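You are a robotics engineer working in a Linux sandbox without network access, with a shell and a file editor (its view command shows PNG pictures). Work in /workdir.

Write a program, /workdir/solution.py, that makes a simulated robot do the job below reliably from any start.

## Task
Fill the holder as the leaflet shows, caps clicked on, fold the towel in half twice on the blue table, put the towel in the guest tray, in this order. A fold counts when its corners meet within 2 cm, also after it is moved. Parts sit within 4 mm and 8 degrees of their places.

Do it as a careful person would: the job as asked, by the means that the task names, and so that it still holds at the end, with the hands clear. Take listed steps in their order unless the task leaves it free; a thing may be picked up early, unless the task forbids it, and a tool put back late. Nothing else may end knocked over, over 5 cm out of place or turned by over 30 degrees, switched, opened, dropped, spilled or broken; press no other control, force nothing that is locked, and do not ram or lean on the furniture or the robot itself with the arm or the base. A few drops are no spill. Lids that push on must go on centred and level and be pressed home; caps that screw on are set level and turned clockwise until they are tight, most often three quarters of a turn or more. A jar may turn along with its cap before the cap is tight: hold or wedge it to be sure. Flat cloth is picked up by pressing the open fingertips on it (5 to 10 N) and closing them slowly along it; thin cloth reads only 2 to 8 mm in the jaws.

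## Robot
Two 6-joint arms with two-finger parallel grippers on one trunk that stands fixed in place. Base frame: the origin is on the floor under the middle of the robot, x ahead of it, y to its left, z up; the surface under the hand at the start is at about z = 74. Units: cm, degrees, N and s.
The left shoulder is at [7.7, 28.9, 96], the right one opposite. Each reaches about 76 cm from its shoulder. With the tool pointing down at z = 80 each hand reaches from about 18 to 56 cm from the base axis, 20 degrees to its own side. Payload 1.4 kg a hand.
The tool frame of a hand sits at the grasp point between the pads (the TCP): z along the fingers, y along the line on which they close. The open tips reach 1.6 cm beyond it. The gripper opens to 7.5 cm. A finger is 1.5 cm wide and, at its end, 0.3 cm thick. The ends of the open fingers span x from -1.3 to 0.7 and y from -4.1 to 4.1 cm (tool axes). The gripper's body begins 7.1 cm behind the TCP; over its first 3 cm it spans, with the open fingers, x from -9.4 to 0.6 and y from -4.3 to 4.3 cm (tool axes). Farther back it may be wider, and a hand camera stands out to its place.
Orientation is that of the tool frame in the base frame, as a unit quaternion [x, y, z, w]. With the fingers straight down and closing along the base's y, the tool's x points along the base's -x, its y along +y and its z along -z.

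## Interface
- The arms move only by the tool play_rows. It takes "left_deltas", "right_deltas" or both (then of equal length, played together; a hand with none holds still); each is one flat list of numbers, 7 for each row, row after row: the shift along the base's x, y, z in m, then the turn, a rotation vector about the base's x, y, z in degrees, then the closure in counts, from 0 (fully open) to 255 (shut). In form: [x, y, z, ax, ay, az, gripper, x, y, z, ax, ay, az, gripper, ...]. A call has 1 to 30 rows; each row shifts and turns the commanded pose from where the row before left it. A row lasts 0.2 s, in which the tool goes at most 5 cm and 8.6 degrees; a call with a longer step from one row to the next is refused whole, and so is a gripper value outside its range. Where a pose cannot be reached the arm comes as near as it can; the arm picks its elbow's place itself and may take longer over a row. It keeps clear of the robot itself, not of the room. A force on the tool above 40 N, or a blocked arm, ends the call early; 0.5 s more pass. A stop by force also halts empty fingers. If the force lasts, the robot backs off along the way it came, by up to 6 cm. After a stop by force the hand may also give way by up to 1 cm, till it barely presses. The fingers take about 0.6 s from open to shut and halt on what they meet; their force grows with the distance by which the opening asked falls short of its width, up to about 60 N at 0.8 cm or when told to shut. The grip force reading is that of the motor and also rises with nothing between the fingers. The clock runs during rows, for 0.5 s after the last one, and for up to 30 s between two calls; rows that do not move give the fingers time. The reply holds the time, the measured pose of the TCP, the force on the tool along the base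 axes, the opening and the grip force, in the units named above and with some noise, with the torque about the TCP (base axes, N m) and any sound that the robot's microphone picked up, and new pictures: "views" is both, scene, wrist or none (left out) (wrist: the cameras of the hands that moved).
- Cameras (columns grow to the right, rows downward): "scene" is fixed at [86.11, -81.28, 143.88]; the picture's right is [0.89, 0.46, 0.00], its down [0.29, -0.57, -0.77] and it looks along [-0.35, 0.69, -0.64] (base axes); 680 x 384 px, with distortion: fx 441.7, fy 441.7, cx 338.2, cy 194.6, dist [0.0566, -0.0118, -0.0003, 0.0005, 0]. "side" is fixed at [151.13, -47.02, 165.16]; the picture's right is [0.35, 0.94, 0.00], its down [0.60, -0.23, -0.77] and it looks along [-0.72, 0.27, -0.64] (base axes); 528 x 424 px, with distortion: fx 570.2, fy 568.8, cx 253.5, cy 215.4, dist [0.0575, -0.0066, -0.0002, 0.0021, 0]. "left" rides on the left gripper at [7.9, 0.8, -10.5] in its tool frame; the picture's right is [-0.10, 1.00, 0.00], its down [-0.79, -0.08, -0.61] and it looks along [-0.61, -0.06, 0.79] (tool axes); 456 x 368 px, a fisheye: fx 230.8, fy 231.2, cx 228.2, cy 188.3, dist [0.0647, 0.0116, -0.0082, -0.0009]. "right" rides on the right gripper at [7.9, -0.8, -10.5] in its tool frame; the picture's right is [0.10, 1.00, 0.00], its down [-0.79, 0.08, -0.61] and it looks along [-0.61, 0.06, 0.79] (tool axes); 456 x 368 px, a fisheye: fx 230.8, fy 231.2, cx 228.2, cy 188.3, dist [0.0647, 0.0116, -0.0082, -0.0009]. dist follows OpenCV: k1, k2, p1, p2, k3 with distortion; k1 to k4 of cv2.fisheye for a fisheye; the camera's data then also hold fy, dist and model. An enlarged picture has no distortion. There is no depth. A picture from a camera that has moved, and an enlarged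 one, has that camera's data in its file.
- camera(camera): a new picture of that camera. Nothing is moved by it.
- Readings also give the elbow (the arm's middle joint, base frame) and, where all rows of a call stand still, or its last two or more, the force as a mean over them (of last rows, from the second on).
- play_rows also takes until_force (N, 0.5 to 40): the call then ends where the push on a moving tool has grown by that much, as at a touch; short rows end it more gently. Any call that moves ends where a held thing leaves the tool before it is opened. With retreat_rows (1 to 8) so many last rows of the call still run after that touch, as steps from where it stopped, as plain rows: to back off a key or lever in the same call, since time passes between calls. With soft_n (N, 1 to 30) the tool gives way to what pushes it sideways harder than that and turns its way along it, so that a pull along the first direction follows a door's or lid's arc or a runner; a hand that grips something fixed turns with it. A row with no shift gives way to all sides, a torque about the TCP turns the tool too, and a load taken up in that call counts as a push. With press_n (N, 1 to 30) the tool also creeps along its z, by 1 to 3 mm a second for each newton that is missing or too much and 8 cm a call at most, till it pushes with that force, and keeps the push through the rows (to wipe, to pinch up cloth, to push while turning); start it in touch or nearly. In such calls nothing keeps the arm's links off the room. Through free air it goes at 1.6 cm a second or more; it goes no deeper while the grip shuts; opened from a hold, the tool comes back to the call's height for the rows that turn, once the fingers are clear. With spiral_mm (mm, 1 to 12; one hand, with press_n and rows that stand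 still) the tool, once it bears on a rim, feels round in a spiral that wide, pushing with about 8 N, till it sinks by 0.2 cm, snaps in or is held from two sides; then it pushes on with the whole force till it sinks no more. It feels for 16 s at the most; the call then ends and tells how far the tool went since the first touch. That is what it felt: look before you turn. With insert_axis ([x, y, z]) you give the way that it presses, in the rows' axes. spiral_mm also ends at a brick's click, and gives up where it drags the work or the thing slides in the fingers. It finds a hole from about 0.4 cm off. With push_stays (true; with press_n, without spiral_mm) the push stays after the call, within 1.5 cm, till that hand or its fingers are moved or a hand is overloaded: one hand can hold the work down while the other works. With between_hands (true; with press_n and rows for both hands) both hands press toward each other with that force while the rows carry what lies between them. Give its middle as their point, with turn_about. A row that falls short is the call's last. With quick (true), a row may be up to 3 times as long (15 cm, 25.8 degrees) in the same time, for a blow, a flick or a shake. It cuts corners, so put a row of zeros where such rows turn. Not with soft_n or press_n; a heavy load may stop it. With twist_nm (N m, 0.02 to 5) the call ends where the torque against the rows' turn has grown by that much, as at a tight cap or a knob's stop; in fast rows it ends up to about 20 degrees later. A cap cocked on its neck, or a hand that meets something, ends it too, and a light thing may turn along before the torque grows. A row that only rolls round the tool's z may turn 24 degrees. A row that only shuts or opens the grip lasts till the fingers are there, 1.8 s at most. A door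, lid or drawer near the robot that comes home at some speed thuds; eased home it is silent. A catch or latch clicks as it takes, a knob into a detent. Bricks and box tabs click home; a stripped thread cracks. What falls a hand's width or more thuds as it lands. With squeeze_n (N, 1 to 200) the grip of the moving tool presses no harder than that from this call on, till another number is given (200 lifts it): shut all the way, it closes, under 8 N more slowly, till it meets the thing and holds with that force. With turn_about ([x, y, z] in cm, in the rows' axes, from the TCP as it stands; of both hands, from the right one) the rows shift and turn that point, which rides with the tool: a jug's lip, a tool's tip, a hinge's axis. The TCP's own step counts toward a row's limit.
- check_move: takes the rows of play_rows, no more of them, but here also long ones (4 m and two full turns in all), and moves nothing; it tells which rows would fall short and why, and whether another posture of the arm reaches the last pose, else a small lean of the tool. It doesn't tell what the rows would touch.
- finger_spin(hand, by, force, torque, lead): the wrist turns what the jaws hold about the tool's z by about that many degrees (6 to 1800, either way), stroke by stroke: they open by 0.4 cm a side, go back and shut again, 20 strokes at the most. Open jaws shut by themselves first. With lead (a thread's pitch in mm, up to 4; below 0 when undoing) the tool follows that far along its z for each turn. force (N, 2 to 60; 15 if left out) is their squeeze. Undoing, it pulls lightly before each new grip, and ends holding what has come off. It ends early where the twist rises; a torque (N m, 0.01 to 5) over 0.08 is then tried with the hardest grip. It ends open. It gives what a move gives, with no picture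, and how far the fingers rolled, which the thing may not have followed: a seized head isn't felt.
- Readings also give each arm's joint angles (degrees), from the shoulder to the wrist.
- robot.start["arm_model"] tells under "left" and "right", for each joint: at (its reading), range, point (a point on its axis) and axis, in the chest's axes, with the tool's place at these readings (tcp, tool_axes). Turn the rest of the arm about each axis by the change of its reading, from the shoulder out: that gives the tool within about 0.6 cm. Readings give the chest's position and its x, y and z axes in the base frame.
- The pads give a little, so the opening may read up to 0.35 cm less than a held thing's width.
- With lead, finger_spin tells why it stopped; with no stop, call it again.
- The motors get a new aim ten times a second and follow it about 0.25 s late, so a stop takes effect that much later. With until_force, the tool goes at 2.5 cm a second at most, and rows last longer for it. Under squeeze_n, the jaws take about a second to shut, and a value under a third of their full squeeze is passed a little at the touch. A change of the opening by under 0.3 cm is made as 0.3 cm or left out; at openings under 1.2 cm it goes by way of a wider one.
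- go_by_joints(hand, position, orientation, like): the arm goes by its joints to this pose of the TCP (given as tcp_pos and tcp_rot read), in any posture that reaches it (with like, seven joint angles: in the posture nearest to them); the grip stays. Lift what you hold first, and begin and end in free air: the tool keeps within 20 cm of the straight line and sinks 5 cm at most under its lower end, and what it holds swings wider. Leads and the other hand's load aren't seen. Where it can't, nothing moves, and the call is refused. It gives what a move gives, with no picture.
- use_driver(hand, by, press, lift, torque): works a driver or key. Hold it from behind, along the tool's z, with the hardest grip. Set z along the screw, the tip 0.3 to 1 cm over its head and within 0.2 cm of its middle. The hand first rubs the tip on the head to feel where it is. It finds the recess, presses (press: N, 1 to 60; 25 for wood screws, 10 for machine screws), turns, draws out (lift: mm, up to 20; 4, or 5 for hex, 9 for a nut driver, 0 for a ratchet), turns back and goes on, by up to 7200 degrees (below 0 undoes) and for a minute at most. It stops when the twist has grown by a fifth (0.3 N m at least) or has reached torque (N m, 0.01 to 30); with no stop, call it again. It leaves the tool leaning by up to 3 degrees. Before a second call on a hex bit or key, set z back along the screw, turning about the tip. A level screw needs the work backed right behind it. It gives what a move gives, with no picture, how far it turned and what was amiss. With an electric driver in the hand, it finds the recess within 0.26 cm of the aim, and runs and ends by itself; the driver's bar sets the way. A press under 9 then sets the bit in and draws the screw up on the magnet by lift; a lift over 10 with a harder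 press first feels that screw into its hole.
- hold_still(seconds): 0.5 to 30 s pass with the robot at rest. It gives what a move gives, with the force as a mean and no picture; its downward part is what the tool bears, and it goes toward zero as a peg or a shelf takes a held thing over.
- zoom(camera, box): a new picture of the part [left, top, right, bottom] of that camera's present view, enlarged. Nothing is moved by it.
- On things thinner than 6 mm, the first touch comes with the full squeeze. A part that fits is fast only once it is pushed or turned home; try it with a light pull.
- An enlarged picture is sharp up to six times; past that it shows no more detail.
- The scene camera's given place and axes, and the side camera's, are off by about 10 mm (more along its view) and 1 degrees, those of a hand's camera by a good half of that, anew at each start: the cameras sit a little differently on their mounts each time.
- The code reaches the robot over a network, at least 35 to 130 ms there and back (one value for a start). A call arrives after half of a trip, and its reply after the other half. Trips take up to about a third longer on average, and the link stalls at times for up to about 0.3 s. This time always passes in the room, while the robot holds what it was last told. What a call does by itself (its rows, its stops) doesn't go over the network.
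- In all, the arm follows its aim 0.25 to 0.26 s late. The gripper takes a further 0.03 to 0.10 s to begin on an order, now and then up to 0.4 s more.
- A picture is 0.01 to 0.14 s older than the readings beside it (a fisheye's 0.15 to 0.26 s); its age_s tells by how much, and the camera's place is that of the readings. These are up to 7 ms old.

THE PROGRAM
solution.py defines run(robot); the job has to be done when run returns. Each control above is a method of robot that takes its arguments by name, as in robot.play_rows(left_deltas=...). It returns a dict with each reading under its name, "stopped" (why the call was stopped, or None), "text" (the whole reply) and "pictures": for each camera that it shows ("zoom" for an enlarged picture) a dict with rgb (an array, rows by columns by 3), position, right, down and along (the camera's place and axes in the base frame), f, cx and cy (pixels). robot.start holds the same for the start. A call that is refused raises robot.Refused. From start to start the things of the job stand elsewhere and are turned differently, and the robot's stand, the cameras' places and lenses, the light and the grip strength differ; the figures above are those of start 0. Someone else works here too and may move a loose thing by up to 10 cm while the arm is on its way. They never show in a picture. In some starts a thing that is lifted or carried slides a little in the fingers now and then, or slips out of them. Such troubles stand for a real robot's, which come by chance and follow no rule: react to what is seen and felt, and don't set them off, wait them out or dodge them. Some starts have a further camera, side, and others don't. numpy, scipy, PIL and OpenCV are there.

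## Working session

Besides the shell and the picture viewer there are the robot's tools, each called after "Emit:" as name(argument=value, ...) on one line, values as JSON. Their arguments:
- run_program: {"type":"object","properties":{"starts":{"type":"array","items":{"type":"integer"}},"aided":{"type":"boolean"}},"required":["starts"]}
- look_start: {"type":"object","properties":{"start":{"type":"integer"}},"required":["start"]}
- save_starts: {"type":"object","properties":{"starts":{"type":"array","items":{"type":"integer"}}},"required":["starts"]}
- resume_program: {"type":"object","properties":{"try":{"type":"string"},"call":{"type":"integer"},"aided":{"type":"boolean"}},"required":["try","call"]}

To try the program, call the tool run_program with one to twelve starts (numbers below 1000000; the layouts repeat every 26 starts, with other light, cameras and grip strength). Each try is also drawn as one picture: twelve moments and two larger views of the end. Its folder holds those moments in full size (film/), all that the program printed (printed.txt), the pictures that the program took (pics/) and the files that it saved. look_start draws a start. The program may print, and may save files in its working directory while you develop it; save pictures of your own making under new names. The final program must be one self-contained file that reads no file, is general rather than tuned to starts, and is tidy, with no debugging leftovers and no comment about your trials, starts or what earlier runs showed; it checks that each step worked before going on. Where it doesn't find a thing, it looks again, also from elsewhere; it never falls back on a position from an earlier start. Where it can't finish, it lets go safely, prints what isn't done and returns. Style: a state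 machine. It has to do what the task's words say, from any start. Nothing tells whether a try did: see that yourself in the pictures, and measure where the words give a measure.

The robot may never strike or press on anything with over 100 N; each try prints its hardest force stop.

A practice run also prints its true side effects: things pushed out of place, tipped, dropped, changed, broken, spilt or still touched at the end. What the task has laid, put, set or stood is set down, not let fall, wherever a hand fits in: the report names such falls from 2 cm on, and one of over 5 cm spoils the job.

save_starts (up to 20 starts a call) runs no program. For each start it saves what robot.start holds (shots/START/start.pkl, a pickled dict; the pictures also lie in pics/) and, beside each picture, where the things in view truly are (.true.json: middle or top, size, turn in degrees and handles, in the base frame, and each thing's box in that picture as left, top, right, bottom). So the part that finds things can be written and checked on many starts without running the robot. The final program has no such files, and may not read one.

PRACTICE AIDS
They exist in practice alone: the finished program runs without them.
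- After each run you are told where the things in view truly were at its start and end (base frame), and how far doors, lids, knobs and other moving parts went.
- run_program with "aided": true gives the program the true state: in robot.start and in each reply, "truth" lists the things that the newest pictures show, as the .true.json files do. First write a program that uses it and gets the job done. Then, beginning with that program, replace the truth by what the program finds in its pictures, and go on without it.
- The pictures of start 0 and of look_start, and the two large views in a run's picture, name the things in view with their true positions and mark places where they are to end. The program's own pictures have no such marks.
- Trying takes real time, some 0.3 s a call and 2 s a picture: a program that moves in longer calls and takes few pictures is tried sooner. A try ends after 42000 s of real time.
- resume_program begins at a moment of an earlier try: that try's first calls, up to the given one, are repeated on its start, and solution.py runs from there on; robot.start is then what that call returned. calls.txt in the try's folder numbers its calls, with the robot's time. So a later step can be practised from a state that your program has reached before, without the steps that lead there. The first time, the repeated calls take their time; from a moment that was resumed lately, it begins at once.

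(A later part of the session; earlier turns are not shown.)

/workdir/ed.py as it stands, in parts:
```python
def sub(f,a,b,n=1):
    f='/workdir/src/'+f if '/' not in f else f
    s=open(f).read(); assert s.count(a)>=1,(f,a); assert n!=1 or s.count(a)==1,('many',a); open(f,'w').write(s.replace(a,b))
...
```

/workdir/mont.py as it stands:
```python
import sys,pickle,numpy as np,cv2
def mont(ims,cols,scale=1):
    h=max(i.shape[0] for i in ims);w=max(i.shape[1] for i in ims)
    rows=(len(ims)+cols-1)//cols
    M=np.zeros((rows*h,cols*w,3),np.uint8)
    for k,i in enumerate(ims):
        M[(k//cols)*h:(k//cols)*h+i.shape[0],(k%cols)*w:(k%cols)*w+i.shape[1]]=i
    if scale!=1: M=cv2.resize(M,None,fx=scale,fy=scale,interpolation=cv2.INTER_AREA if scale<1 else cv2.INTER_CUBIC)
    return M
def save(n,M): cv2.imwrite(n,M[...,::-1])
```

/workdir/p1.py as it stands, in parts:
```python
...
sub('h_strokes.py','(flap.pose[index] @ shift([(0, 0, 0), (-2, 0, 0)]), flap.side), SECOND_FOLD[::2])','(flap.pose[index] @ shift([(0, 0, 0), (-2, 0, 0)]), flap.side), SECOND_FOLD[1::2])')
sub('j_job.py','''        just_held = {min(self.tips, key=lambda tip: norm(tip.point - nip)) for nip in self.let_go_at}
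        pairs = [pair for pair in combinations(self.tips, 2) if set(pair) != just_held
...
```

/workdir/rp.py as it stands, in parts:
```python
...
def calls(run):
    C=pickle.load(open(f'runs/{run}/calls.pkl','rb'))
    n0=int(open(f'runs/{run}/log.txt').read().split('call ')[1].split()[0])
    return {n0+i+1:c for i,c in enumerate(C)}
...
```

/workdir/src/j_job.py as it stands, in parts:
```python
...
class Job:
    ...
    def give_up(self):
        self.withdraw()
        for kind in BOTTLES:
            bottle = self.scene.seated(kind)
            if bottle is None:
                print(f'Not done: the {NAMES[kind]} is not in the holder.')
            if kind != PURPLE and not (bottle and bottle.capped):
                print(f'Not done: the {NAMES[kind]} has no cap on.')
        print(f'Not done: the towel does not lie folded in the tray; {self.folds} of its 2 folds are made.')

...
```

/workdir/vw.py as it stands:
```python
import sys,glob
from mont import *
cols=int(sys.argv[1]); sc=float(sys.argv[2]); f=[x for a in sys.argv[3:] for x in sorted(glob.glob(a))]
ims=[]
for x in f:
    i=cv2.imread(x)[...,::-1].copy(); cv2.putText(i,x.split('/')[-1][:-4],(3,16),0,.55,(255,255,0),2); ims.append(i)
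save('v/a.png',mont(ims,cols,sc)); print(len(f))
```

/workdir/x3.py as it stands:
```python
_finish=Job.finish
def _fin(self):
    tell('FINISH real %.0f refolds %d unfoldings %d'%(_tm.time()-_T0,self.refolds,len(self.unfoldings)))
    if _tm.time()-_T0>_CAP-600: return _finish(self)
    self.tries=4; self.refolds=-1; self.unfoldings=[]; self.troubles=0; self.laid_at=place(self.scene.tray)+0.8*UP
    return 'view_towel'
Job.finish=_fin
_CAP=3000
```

```bash
cd /workdir && cat src/i_folding.py; cat dev.py
```

```text
# ---------------------------------------------------------------------------------------------
# Handling the towel
# ---------------------------------------------------------------------------------------------

# How far the upper corners are set back from the lower ones, along and outward, at the end that stays and at the flap.
SETBACKS = np.array([(-0.1, -0.35), (0.6, -1.1)])
FLIP_LEAN = 10
RETRY_LEANS = (0, 4, -4, 8)


def nip_of(arm):
    return place(arm.pose @ shift(NIP))


def pinching(arm):
    return arm.load is None and arm.closure > 250


def holds_cloth(arm):
    return pinching(arm) and arm.gap > 0.01 and arm.reading('finger_force') > 1.5


def check_hold(arms):
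    if not all(map(holds_cloth, arms)):
        raise Trouble('the towel has slipped from the fingers')


def fine_way(arm, poses):
    """The fingertips' way, as read, in straight legs on which the wrist's joints turn evenly and so keep to their ranges."""
    def quartered(points):
        return np.r_[np.concatenate(np.linspace(points[:-1], points[1:], 4, endpoint=False, axis=1)), points[-1:]]

    way = arm.linkage.tool(quartered(np.r_[[arm.linkage.solve(arm.command)[0]], arm.aim_for(np.array(poses))]))
    way = np.r_[[arm.command], way[1:]] @ shift(NIP)
    way[:, :3, 3] = quartered(place(way[::4]))
    return way


def sweep(paths, speed=3.0, held=True):
    """Leads the fingertips of one hand or both through their poses, in step."""
    ways = {arm: fine_way(arm, poses) for arm, poses in paths.items()}
    steps = np.array([difference(way[:-1], way[1:]) for way in ways.values()])
    time = np.r_[0, np.cumsum(np.maximum(norm(steps[..., :3]) / speed, norm(steps[..., 3:]) / 7).max(0) + 1e-6)]
    moments = np.interp(eased(int(np.ceil(1.32 * time[-1]))) * time[-1], time, np.arange(len(time)))
    legs = np.minimum(moments.astype(int), len(time) - 2)
    rows = {arm: arm.rows(np.concatenate([between(way[leg], way[leg + 1], [moment - leg]) for leg, moment in zip(legs, moments)])
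                          @ shift(-NIP)) for arm, way in ways.items()}
    reply = next(iter(paths)).link.play(rows)
    if reply['stopped']:
        raise Trouble(f'the hands stopped: {reply["stopped"]}')
    if held:
        check_hold(paths)


def note_lag(arms):
    """The lag that friction has left will be much the same after a further move in the same direction."""
    for arm in arms:
        arm.lag = (arm.linkage.solve(arm.command)[0] - arm.reach(arm.pose)[0]).clip(-2 * PLAY, 2 * PLAY)


def sight_corner(arm, corner, layers, reach=2.5):
    """Looks where a corner lies. If the picture of the strip ends short of it, the opposite corner tells."""
    view = arm.look()
    seen = corner.fitted([view], layers, reach)
    if layers == 2 and view.label_at(carry(seen.pose, [-0.5, 0, 1])) == UNSEEN:
        seen = corner.opposite().fitted([view], layers, reach).opposite()
    if seen.score < FLAT - 0.15:
        raise Trouble('a corner of the towel does not lie as it did')
    return seen


class Pinch:
    """A hand that takes the hem beside a corner. It looks from the first pose and pinches in the stance of the second."""

    def __init__(self, arm, grip, corner, poses, facing=0):
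        self.arm, self.grip, self.corner, self.facing, self.outlook = arm, grip, corner, facing, poses[0]
        self.stance = inverse(corner.hem(facing).frames(grip.start)[1]) @ poses[1]
        self.planned_heading, self.poses, self.stray = corner.heading, None, None

    def aim(self):
        self.corner = sight_corner(self.arm, self.corner, self.grip.layers)

    def hover(self):
        """Brings the open fingertips just over the hem. After a miss the hand leans a little otherwise."""
        arm, grip = self.arm, self.grip
        arm.rise()
        arm.travel(self.outlook, grip.opening)
        self.aim()
        rows = grip.outer_finger + (0, 0, 0, RETRY_LEANS[arm.misses % 4], 0)
        hems = [Corner(shift(self.corner.point) @ turn(2, heading), self.corner.side).hem(self.facing)
                for heading in (self.corner.heading, self.planned_heading)]
        ways = [np.c_[rows[:, :3], np.minimum(rows[:, 3], grip.lean + more)] for more in (15, 7, 0)]
        choices = [hem.frames(way) @ shift(np.outer(grip.gaps / 2, [0, -hem.side, 0])) @ turn(1, tilt) @ self.stance
                   for tilt in (0, -7, 7) for hem in hems for way in ways]
        self.poses = max(choices, key=lambda poses: min(0.5, *arm.reach(np.r_[poses, raised(poses[:1], 4)])[1]))
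        arm.line(raised(self.poses[0], 4))
        arm.approach(raised(self.poses[0], 1.8))

    def pressing(self):
        """The rows that set the fingertips down and press, and those that close them slowly."""
        arm, grip = self.arm, self.grip
        touch = arm.bearing(self.poses[0], NIP, 0)
        poses = np.array([arm.bearing(pose, NIP, grip.press) for pose in self.poses])
        down = np.r_[between(arm.command, touch, [0, 0.4, 0.75, 1]), between(touch, poses[0], [0, 0.5, 1])]
        return arm.rows(down), arm.rows(np.r_[poses, poses[[-1, -1]]], np.r_[grip.gaps[1:], 0, 0])

    def note_stray(self):
        """How far along the hem and outward the fingertips have come down beside their aim."""
        hem = self.corner.hem(self.facing)
        along, outward, _ = (nip_of(self.arm) - carry(self.poses[0], NIP)) @ hem.pose[:3, :3]
        self.stray = np.array([along, hem.side * outward, 0, 0, 0])


class TipPinch(Pinch):
    """A hand that takes the tip at which a course begins; after a miss it tries farther in, or for the top layer lower down."""

    def __init__(self, course, footprint):
        super().__init__(course.arm, course.grip, course.hem, course.poses()[[2, 0]])
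        self.footprint = footprint

    def aim(self):
        if self.poses is None:
            if not self.footprint.still_there(self.arm.look()):
                raise Trouble('the towel has been moved')
        elif self.grip is TOP_GRIP:
            self.corner = Corner(raised(self.corner.pose, -0.6), self.corner.side)
        else:
            self.corner = self.corner.moved(0, -0.7)


def take_hold(*pinches):
    link = pinches[0].arm.link
    for _ in range(3):
        for pinch in sorted(pinches, key=lambda pinch: pinch.arm.parked):
            pinch.hover()
        arms = [pinch.arm for pinch in pinches]
        down, closing = zip(*(pinch.pressing() for pinch in pinches))
        if link.play(dict(zip(arms, down)), squeeze_n=200)['stopped']:
            raise Trouble('the fingers have met something on their way down')
        for pinch in pinches:
            pinch.note_stray()
        if link.play(dict(zip(arms, closing)))['stopped']:
            link.play({arm: [[0, 0, 0, 0, 0, 0, 255]] for arm in arms})
        for arm in arms:
            arm.misses = 0 if holds_cloth(arm) else arm.misses + 1
        pinches = [pinch for pinch in pinches if pinch.arm.misses]
        if not pinches:
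            return
        for pinch in pinches:
            pinch.arm.grip(1.5)
    raise Trouble('the fingers have missed the towel')


def release(arms, opening=3.0, ways_out=None):
    """Opens slowly, so that the hem unbends, draws the fingers out from under it and goes up."""
    for _ in range(3):
        rows = {arm: np.c_[np.zeros((6, 6)), np.linspace(arm.closure, closure_for(opening), 7)[1:]] for arm in arms}
        if not arms[0].link.play(rows)['stopped']:
            break
    if ways_out:
        sweep(dict(zip(arms, ways_out)), 1.0, held=False)
    for arm in arms:
        arm.rise(1.5)


def stretch(arms):
    """Draws the hands apart till the towel is taut between them, and eases off. Gives their distance."""
    left, right = arms
    way = unit((nip_of(left) - nip_of(right)) * (1, 1, 0))

    def widen(by):
        left.link.play({arm: [np.r_[way * by / 400 * arm.linkage.side, 0, 0, 0, 255]] * 2 for arm in arms})
        check_hold(arms)
        return norm(nip_of(left) - nip_of(right))

    spans = [0, widen(1.5)]
    while spans[-1] - spans[-2] > 0.8 and spans[-1] < DIAGONAL - 3:
        spans.append(widen(1.5))
    return spans[-1] - 0.3


def spread_out(courses, footprint, site, depth):
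    take_hold(*(TipPinch(course, footprint) for course in courses))
    sweep({course.arm: course.poses()[1:] for course in courses})
    lay_out(courses, site, depth)


def lay_out(holds, site, depth):
    """Draws the towel taut as it hangs at the end of these courses, and lays it out away from the robot."""
    arms = [hold.arm for hold in holds]
    courses = plan_laying(holds, site, depth, stretch(arms))
    sweep({course.arm: course.poses()[:1] for course in courses})
    sweep({course.arm: course.poses()[1:] for course in courses}, 2.5)
    release(arms)


def shake_out(course, footprint):
    """Lets the towel hang from one hand, which untangles it, and lays it down at full length."""
    arm, poses = course.arm, course.poses()
    arm.other.park()
    take_hold(TipPinch(course, footprint))
    sweep({arm: poses[1:7]}, 4)
    sweep({arm: poses[7:]})
    release([arm])


def fold_lengthwise(courses, corners, site, flap_side, least):
    """Hangs the towel from the ends of a long edge, lays half of it down and sets these corners on the lower ones.

    The upper half will run on the inside of the second fold, so it is set back a little from the flap's end.
    Gives the middle of the strip's open side; if the lower edge does not come to lie flat, the towel is left hanging.
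    """
    arms = [course.arm for course in courses]
    pinches = [Pinch(course.arm, HEM_GRIP, corner, course.poses(), course.facing) for course, corner in zip(courses, corners)]
    take_hold(*pinches)
    sweep({course.arm: course.poses()[2:len(PEEL) + 1] for course in courses})
    lower = Corner.pair(site, LONG + 0.6)

    def follow(rows, speed, setbacks=SETBACKS):
        ends = [corner.moved(*setback) for corner, setback in zip(lower, setbacks[::-flap_side])]
        sweep({course.arm: hem_course(course.arm, course.facing, (end, rows + pinch.stray)).poses(course.costs.argmin())
               for course, pinch, end in zip(courses, pinches, ends)}, speed)

    follow(FIRST_FOLD[:-4], 2, 0 * SETBACKS)
    for look in range(4):
        seen = [corner.fitted([arm.look()], 1, 4 if look else 6, 20) for arm, corner in zip(arms, lower)]
        length = norm(seen[0].point - seen[1].point)
        hung_short = not look and carry(inverse(site), place(edge_between(*seen)))[0] > 3
        if min(corner.score for corner in seen) < least or abs(length - LONG) > 1.5 or hung_short:
            follow(FIRST_FOLD[[-7, -9, 0]], 2)
            return None
        expected, lower = lower, Corner.pair(edge_between(*seen), length)
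        if look and max(norm(corner.point - before.point) for corner, before in zip(lower, expected)) < 1:
            break
        follow(FIRST_FOLD[[-4]], 1.5, 0 * SETBACKS)
    follow(FIRST_FOLD[-3:-1], 1.5)
    note_lag(arms)
    follow(FIRST_FOLD[-1:], 1)
    release(arms)
    return edge_between(*lower)


def fold_across(arms, flap, end):
    """Flips one end of the strip onto the other; half way, the hand looks where that one lies by now."""
    course = cheapest(Course.along(arm, STRIP_GRIP.opening, (flap, SECOND_FOLD)) for arm in arms)
    arm, pinch = course.arm, Pinch(course.arm, STRIP_GRIP, flap, course.poses())
    arm.other.park()
    take_hold(pinch)

    def arc_to(corner):
        arc, landing = SECOND_FOLD[2:], Corner(corner.pose, flap.side).moved(-0.3, LONG)
        from_flap, to_end = pinch.corner.frames(arc), landing.frames(arc + pinch.stray * (1, -1, 0, 0, 0))
        shares = np.linspace(0, 1.1, len(arc)).clip(0, 1)
        frames = np.concatenate([between(a, b, [share]) for a, b, share in zip(from_flap, to_end, shares)])
        way = Course(arm, frames @ turn(0, flap.side * FLIP_LEAN * shares), arc[:, 4], 3, leans=flap.side * LEANS[2:])
        return way.poses(course.costs.argmin())

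    sweep({arm: arc_to(end)[:7]}, 2.5)
    end = sight_corner(arm, end, 2, 4)
    poses = arc_to(end)
    sweep({arm: poses[7:-2]}, 2)
    note_lag([arm])
    sweep({arm: poses[-2:-1]}, 1.5)
    release([arm], 3.0, [poses[-1:]])


def take_stack(arms, corner):
    """Lifts the folded towel by the end with its corners. Gives the arm and its stance."""
    courses = [Course.along(arm, STACK_GRIP.opening, (corner, LIFT_STACK)) for arm in arms]
    costs = np.array([course.costs + Berth(course.arm, corner.side).costs for course in courses])
    index, stance = np.unravel_index(costs.argmin(), costs.shape)
    if np.isinf(costs.min()):
        raise Trouble('no arm reaches from the towel to the tray')
    arm, poses = arms[index], courses[index].poses(stance)
    arm.other.park()
    take_hold(Pinch(arm, STACK_GRIP, corner, poses))
    sweep({arm: poses[2:]})
    return arm, stance


def lay_stack(arm, side, stance):
    """Swings the hanging stack over the tray and lays it in. Gives the heading of its short edges."""
    scene = arm.scene
    for _ in range(3):
        poses, corner = Berth(arm, side).plan(stance)
        sweep({arm: swing_to(arm, poses[0])})
        if not scene.tray_moved([arm.look()] + fixed_views(arm.link, scene)):
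            break
    sweep({arm: poses[1:]}, 2)
    release([arm], 4.0)
    pat_down(arm, corner, poses[-1])
    return corner.heading


def pat_down(arm, corner, pose):
    """Pats the end that was pinched, so that no ripple stays in its lowest layer."""
    poses = shift(place(corner.frames(PATS)) - carry(pose, NIP)) @ pose
    if np.isfinite(effort(arm, poses, 1.2)).all():
        arm.grip(1.2)
        sweep({arm: poses}, 1.2, held=False)
        arm.rise()


def put_down(arms):
    """Brings whatever the hands still hold well over the table, lowers it as far as there is room, and lets go of it."""
    paths = {}
    for arm in arms:
        height = max(0, (load_foot(arm)[2] if arm.load else nip_of(arm)[2] - 3) - TABLE_Z)
        inward = np.clip(17 - arm.scene.inset(nip_of(arm)), 0, 2 * height) * arm.scene.table[:3, 1]
        paths[arm] = [arm.pose]
        for step in (inward * (arm.load is None), -height * UP):
            way = shift(np.linspace(0, step, 24)) @ paths[arm][-1]
            paths[arm].append(way[np.argmin(np.r_[np.isfinite(effort(arm, way[1:], 3.5)), False])])
    try:
        sweep(paths, held=False)
    finally:
        for arm in arms:
            arm.load = None
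        release(arms, 4.2)


# ---- development instrumentation only ----
import pickle as _pk, time as _tm, sys as _sys, os as _os, traceback as _tb, types as _ty, glob as _gl
np.set_printoptions(precision=2,suppress=True,linewidth=200,legacy='1.25')
_LOG=open('log.txt','w'); _T0=_tm.time(); _TR={'all':[],'n0':0}; _CALLS=[]
def L(*a):
    print(*a,file=_LOG); _LOG.flush()
def ncall(): return _TR['n0']+len(_CALLS)
_call=Link.call
def _logged(self,control,**k):
    r=_call(self,control,**k); _CALLS.append((control,k,{a:({c:{x:y for x,y in d.items() if x!='rgb'} for c,d in b.items()} if a=='pictures' else b) for a,b in r.items()}))
    if r.get('truth'): _TR['all']=r['truth']
    n=ncall(); fn=[f.name for f in _tb.extract_stack()[-9:-1] if f.name not in('play','run','_logged','_logged2','<module>','g','<genexpr>','<listcomp>','work','w_')][-3:]
    if control=='play_rows':
        o={a:b for a,b in k.items() if 'deltas' not in a}; hs=[h for h in HANDS if h+'_deltas' in k]
        extra=[l[:90] for l in r['text'].split('\n') if any(w in l for w in('heard','short'))]
        L(n,'t%.0f'%r['time_s'],'>'.join(fn),len(k[hs[0]+'_deltas'])//7,o or '',*['%s %s F%s gap %s/%s'%(h[0],np.array(r[h+'_tcp_pos']),np.array(r[h+'_wrist_force']),r[h+'_finger_gap'],r[h+'_finger_force']) for h in hs],(r['stopped'] or '')[:75],*extra)
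    else: L(n,control,*k.values(),'>'.join(fn))
    for c,p in (r.get('pictures') or {}).items():
        if p.get('rgb') is not None:
            _os.makedirs('my',exist_ok=True); cv2.imwrite('my/%03d_%s.png'%(n,c),p['rgb'][...,::-1])
    return r
Link.call=_logged
def truth(name): return [t for t in _TR['all'] if name in t['name']]
def near(p,d=3.5): return [(t['name'][-12:],t['centre'],t['tilt']) for t in _TR['all'] if 'centre' in t and norm(np.array(t['centre'])-p)<d and 'tilt' in t]
def after(owner,name,note):
    f=getattr(owner,name) if owner else globals()[name]
    def w_(*a,**k):
        r=f(*a,**k); L('     ',name,*note(r,*a)); return r
    if owner: setattr(owner,name,w_)
    else: globals()[name]=w_
after(Arm,'approach',lambda r,arm,goal,*a:(difference(goal,arm.pose),))
after(None,'check_load',lambda q,arm:(place(arm.grasp),'foot',place(arm.pose@arm.grasp),near(place(arm.pose))))
def _snap(job,state):
    _sys.modules[__name__]=m=_ty.ModuleType(__name__); m.__dict__.update(globals())
    rb,job.link.robot=job.link.robot,None; pics=job.link.readings.pop('pictures',None)
    _os.makedirs('snap',exist_ok=True)
    for h,l in job.scene.calibration.lights.items():
        if len(l)>=12: l[:]=[None]*12
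    try: _pk.dump((job,state,ncall()),open('snap/%03d.pkl'%ncall(),'wb'))
    except Exception as e: L('snap failed',repr(e))
    job.link.robot=rb
    if pics is not None: job.link.readings['pictures']=pics
class _Un(_pk.Unpickler):
    def find_class(self,m,n): return globals()[n] if n in globals() and 'numpy' not in m and m!='builtins' else super().find_class(m,n)
def resumed(robot):
    robot.start.setdefault('pictures',{})
    p=[l for l in open('/workdir/resume.txt').read().split() if l.split('/')[0].split('_')[1]==_os.getcwd().split('/')[-1].split('_')[1]][-1]
    p,_,at=p.partition(':'); job,state,n=_Un(open('/workdir/runs/'+p,'rb')).load(); _TR['n0']=int(at or n)
    job.link.robot=robot; job.link.readings.update(robot.start); _TR['all']=robot.start.get('truth') or []
    fresh=Job(robot); job.troubles=0; job.surveyed=True; job.link.fixed_cameras=[c for c in('side','scene') if c in job.scene.blues]
    for old,new in ((job,fresh),(job.scene,fresh.scene),(job.link,fresh.link),*zip(job.arms,fresh.arms)):
        for k,v in vars(new).items(): old.__dict__.setdefault(k,v)
    for a in job.arms if at else (): a.command,a.closure,a.lag,a.drift=a.read_pose,255*(1-min(a.gap,7.5)/7.5),np.zeros(6),np.eye(4)
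    return job,state
def _note(job,name,r):
    w=getattr(job,'way',None)
    if name.startswith('choose') and r=='pick': L('   way',NAMES[w.thing.kind],w.arm.hand,'slant',w.slant,w.pick,w.put,'cost %.1f'%w.cost,'final',w.final,'at',job.scene.foot(w.thing),'to',w.target)
    if name in('survey','search'): L('   things',[(t.kind,job.scene.foot(t)[:2].round(1).tolist(),round(t.support,1)) for t in job.scene.things])
def _wrap(name):
    f=getattr(Job,name)
    def g(self):
        if _tm.time()-_T0>_CAP and name in('spread_out','search'): raise RuntimeError('time cap')
        L('==',name,'call',ncall(),'real %.0f'%(_tm.time()-_T0)); _snap(self,name)
        try: r=f(self)
        except Trouble as e: L('   TROUBLE',e); raise
        _note(self,name,r); return r
    setattr(Job,name,g)
for _n in getattr(Job,'STATES',('survey','choose_bottle','choose_cap','pick','put')): _wrap(_n)
def main(robot):
    job,state=resumed(robot) if robot.start.get('time_s',1)>0 else (Job(robot),'survey')
    job.work(state)
def run(robot):
    _pk.dump(dict(robot.start),open('start.pkl','wb'))
    try: main(robot)
    except Exception: L(_tb.format_exc()); print(_tb.format_exc().splitlines()[-1])
    finally: _pk.dump(_CALLS,open('calls.pkl','wb'))
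for _k,_v in dict(votes=0,checks=0).items(): setattr(Thing,_k,_v)
# towel logging
def TC(): return np.array(_TR.get('towel',{'own_corners':np.zeros((4,3))})['own_corners'])
_logged0=Link.call
def _logged2(self,control,**k):
    r=_logged0(self,control,**k)
    if truth('towel'): _TR['towel']=truth('towel')[0]
    return r
Link.call=_logged2
def tell(tag):
    c=TC(); D=lambda i,j:round(norm((c[i]-c[j])[:2]),1); L('  ##',tag,c.tolist(),'open',_TR.get('towel',{}).get('lies_open'),'d03,12',D(0,3),D(1,2),'01,23',D(0,1),D(2,3),'02,13',D(0,2),D(1,3))
def which(p):
    d=norm((TC()-p)[:,:2]); return 'c%d:%.1f'%(d.argmin(),d.min())
def local(corner,d=5): 
    c=carry(inverse(corner.pose),TC())*(1,corner.side,1); return {i:x.round(1).tolist() for i,x in enumerate(c) if norm(x[:2])<d}
def draw_towel(job):
    f=job.towel; c=f.middle; k=.16; ax=np.arange(-28,28,k); P=grid(ax+c[0],ax+c[1],[f.cells[0,0,2]]).reshape(len(ax),len(ax),3)[::-1,::-1]
    W=np.array([(v.label_at(P)<DARK)*norm(P-v.eye)**-12*1e20+1e-9 for v in f.views]); I=np.array([v.sample(v.image,v.project(P)) for v in f.views])
    im=((I*W[...,None]).sum(0)/W.sum(0)[...,None]).astype(np.uint8).copy(); px=lambda p:(int((28-p[1]+c[1])/k),int((28-p[0]+c[0])/k))
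    for p in f.cells[f.mask&~ndimage.binary_erosion(f.mask)][::2]: cv2.circle(im,px(p),0,(0,255,0))
    for j,p in enumerate(TC()): cv2.circle(im,px(p),3,(255,0,0),-1); cv2.putText(im,str(j),px(p+[.6,-.6,0]),0,.5,(255,0,0),1)
    for t in job.tips if not job.folds else (): cv2.line(im,px(t.corner.point),px(carry(t.corner.pose,[0,-4*t.corner.side,0])),(0,255,255),2) if t.flat else cv2.line(im,px(t.point),px(t.point+4*t.likeness*level(t.outward)),(255,255,255),2)
    cv2.putText(im,'%s:%d %s'%(_os.getcwd().split('start')[-1],ncall(),job.unfoldings[-1:]),(3,340),0,.55,(255,255,0),2); cv2.imwrite('t%03d.png'%ncall(),im[...,::-1])
_note0=_note
def _note(job,name,r):
    _note0(job,name,r)
    if name=='view_towel':
        f=job.towel; tell('view area %.0f views %d -> %s'%(f.area,len(f.views),r)); draw_towel(job)
        if job.open_side is not None and (job.folds or job.refolds>_TR.get('rf',0)): _TR['rf']=job.refolds; L('  ## box',np.round(f.box(job.open_side)[1:],1),'tray',round(job.scene.within_tray(f.points).min(),1))
        if not job.folds: L('  ## tips',[(which(t.point),round(t.corner.score,2),round(float(t.fill),2),round(t.striped,1)) for t in job.tips])
after(None,'stretch',lambda r,arms:('##',round(r,1),'z',TC()[:,2]))
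def keep(name,c,v): _sys.modules[__name__].__dict__.update(globals()); _pk.dump((name,c,v,TC()),open('snap/look%03d.pkl'%ncall(),'wb'))
_look=Arm.look
def _look2(self): _TR['view']=v=_look(self); return v
Arm.look=_look2
after(None,'sight_corner',lambda r,arm,c,n,*a:('##',arm.hand,'score %.2f'%r.score,'moved',difference(c.pose,r.pose)[[0,1,5]].round(1),local(r),keep('sight%d'%n,r,_TR['view']) or ''))
_take_hold=take_hold
def take_hold(*P):
    n=ncall(); _take_hold(*P)
    for p in P:
        arm,h=p.arm,p.corner.hem(p.facing)
        L('      nip_hem ## op',p.grip.opening,arm.hand,'calls',ncall()-n,'gap',arm.gap,arm.reading('finger_force'),'stray',p.stray[:2].round(1),'nip',(carry(inverse(h.pose),nip_of(arm))*(1,h.side,1)).round(1),'tilt',round(np.degrees(np.arcsin(arm.pose[:3,2]@h.pose[:3,0]))),'side',h.side,local(h,8))
after(None,'release',lambda r,arms,*a:(tell('released') or '',))
_fitted=Corner.fitted
def _fit2(self,views,layers=1,reach=2.5,swing=12):
    r=_fitted(self,views,layers,reach,swing)
    if 'fold_lengthwise' in [f.name for f in _tb.extract_stack()[-3:]]: L('      lower ## score %.2f'%r.score,'moved',difference(self.pose,r.pose)[[0,1,5]].round(1),local(r))
    return r
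Corner.fitted=_fit2
_sweep=sweep
def stage(): return next((f.name for f in _tb.extract_stack()[::-1] if f.name in('fold_lengthwise','fold_across','stow','cycle')),None)
def film(arm,c,half):
    for cam in [x for x in ('side','scene') if x in arm.scene.blues and _os.path.exists('/workdir/FILM')][:1]:
        v=_TR[cam]=_TR.get(cam) or View(arm.link.call('camera',camera=cam)['pictures'][cam])
        px=v.project(c); s=half*v.scale(c); box=np.clip(np.r_[px-s,px+s],0,np.r_[v.size,v.size])
        if min(box[2:]-box[:2])>20: cv2.imwrite('o%04d_%s_%s.png'%(ncall(),stage()[-4:],cam[:2]),arm.link.call('zoom',camera=cam,box=[int(b) for b in box])['pictures']['zoom']['rgb'][...,::-1])
def sweep(paths,speed=3.0,held=True):
    arm=next(iter(paths)); st=stage()
    if st and nip_of(arm)[2]<TABLE_Z+3 and held: film(arm,nip_of(arm),11)
    _sweep(paths,speed,held)
    if st:
        c=np.mean([nip_of(a) for a in paths],0); h=c[2]-TABLE_Z; film(arm,c-h/2*UP,26 if len(paths)>1 else 11+h/3)
def _slim(v): return {k:(x.astype(np.uint8) if k=='image' else x) for k,x in vars(v).items()}
View.__getstate__=_slim
# fold diagnostics
_release=release
def release(arms,opening=3.0,ways_out=None):
    fr=_sys._getframe(1); name,V=fr.f_code.co_name,fr.f_locals
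    refs={'fold_lengthwise':lambda:V['seen'],'fold_across':lambda:[V['end']]}.get(name,lambda:[])()
    for arm,c in zip(arms,refs): L('      laid ##',arm.hand,'nip',(carry(inverse(c.pose),nip_of(arm))*(1,c.side,1)).round(1),'lean',round(np.degrees(np.arcsin(-c.side*arm.pose[:3,2]@c.pose[:3,1]))),local(c))
    _release(arms,opening,ways_out)
    for arm,c in zip(arms,refs):
        v=arm.look(); L('      after ##',local(c)); keep(name,c,v)
_START=int(_os.getcwd().split('start')[-1]) if 'start' in _os.getcwd() else 0
_CAP=2700
after(None,'pat_down',lambda r,*a:(tell('patted') or '',))
```

```bash
cd /workdir && grep -n "TROUBLE\|== " runs/079_start196/log.txt | head -70 | cut -c1-150 | tail -45; python - <<'E'
import pickle
C=pickle.load(open('runs/079_start196/calls.pkl','rb'))
last=None
for i,c in enumerate(C):
    for t in c[2].get('truth') or []:
        if 'cap' in t['name'] and t.get('tilt',0)>45:
            s=(t['name'],t['centre'],t['tilt'])
            if s!=last: print(i+1,c[0],c[1].get('camera'),t)
            last=s
print([t for t in C[0][2]['truth'] if 'leaf' in t['name'] or 'holder' in t['name']])
E
```

```text
210:== pick call 142 real 213
223:== put call 151 real 225
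241:== choose call 165 real 267
243:== pick call 165 real 267
256:== put call 174 real 280
258:   TROUBLE the left arm stopped: stopped in row 10 (left hand): the held thing left the tool; the commanded pose is now the measured one
259:== recover call 175 real 285
260:== choose call 175 real 285
262:== pick call 175 real 285
275:== put call 184 real 298
292:== choose call 197 real 331
294:== pick call 197 real 331
307:== put call 206 real 344
325:== choose call 220 real 380
326:== search call 220 real 381
331:== choose call 223 real 384
332:== search call 223 real 384
336:== choose call 225 real 386
337:== search call 225 real 386
341:== choose call 227 real 388
342:== search call 227 real 388
346:== choose call 229 real 391
347:== search call 229 real 391
351:== choose call 231 real 394
352:== search call 231 real 394
356:== choose call 233 real 397
357:== search call 233 real 397
361:== choose call 235 real 400
362:== search call 235 real 400
367:== choose call 238 real 405
368:== search call 238 real 405
370:== shift_towel call 238 real 405
397:== choose call 260 real 569
398:== search call 260 real 569
403:== choose call 263 real 576
404:== search call 263 real 576
408:== choose call 265 real 578
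409:== search call 265 real 578
413:== choose call 267 real 580
414:== search call 267 real 580
418:== choose call 269 real 582
419:== search call 269 real 582
424:== choose call 272 real 589
425:== search call 272 real 589
429:== choose call 274 real 592
175 play_rows None {'name': 'bottle cap', 'centre': [62.7, 27.1, 75.3], 'size': [2.5, 2.5, 1.7], 'yaw': -12.0, 'tilt': 90, 'foot_top_z': [73.6, 76.9]}
176 play_rows None {'name': 'bottle cap', 'centre': [62.7, 27.1, 75.2], 'size': [2.5, 2.5, 1.7], 'yaw': -13.0, 'tilt': 90, 'foot_top_z': [73.6, 76.9]}
[{'name': 'bottle holder', 'centre': [63.3, 11.0, 75.2], 'size': [28.6, 6.0, 2.4], 'yaw': -45.0, 'tilt': 0, 'foot_top_z': [74.0, 76.4]}]
```

```bash
cd /workdir && ls runs/079_start196/my | sed -n 75,125p | tr '\n' ' '; python vw.py 3 1 runs/079_start196/my/22[3579]_*.png runs/079_start196/my/23[13]_*.png
```

```text
199_left.png 201_left.png 203_left.png 206_left.png 208_left.png 210_left.png 220_left.png 223_left.png 225_left.png 227_left.png 229_left.png 231_left.png 233_left.png 235_left.png 238_right.png 240_right.png 242_right.png 245_left.png 256_left.png 258_left.png 259_side.png 260_scene.png 263_right.png 265_right.png 267_right.png 269_right.png 272_left.png 274_left.png 277_right.png 279_right.png 283_right.png 287_left.png 290_left.png 292_left.png 294_left.png 296_left.png 298_left.png 300_left.png 302_left.png 304_left.png 306_left.png 308_left.png 310_left.png 312_left.png 314_left.png 316_left.png 318_left.png 320_left.png 322_left.png 324_left.png 326_left.png 6
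```

View /workdir/v/a.png

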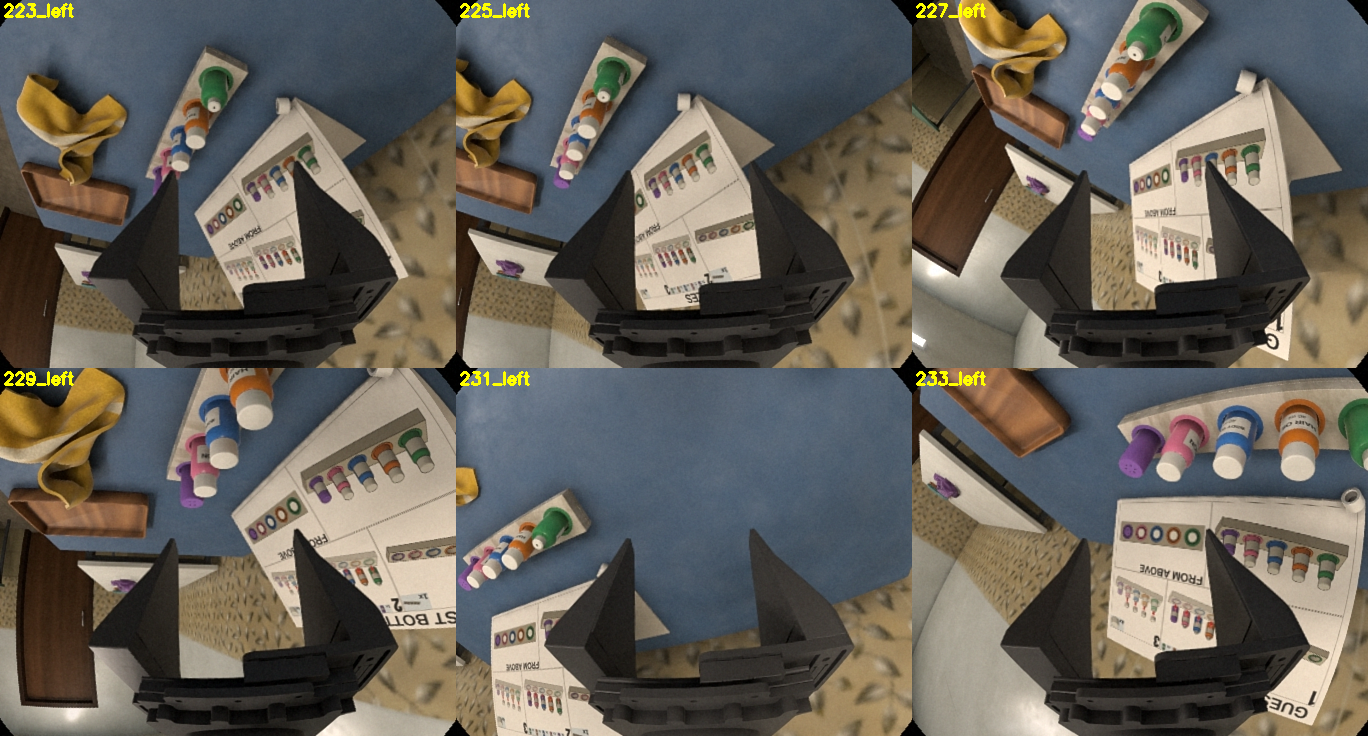

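```bash
cd /workdir && python - <<'E'
from ed import *
sub('j_job.py',"""print(f'Not done: the towel does not lie folded in the tray; {self.folds} of its 2 folds are made.')""","""print('Not done: the towel does not lie neatly folded in the tray.')""")
E
rm -rf runs/0[0-5]?_*/snap/look*.pkl; du -sh runs; for d in runs/0[67]?_*/snap; do case $d in runs/064*|runs/079*) ;; *) rm -rf $d;; esac; done; du -sh runs; python build.py dev.py x3.py; cp -r src src_080
```

```text
32G	runs
22G	runs
```

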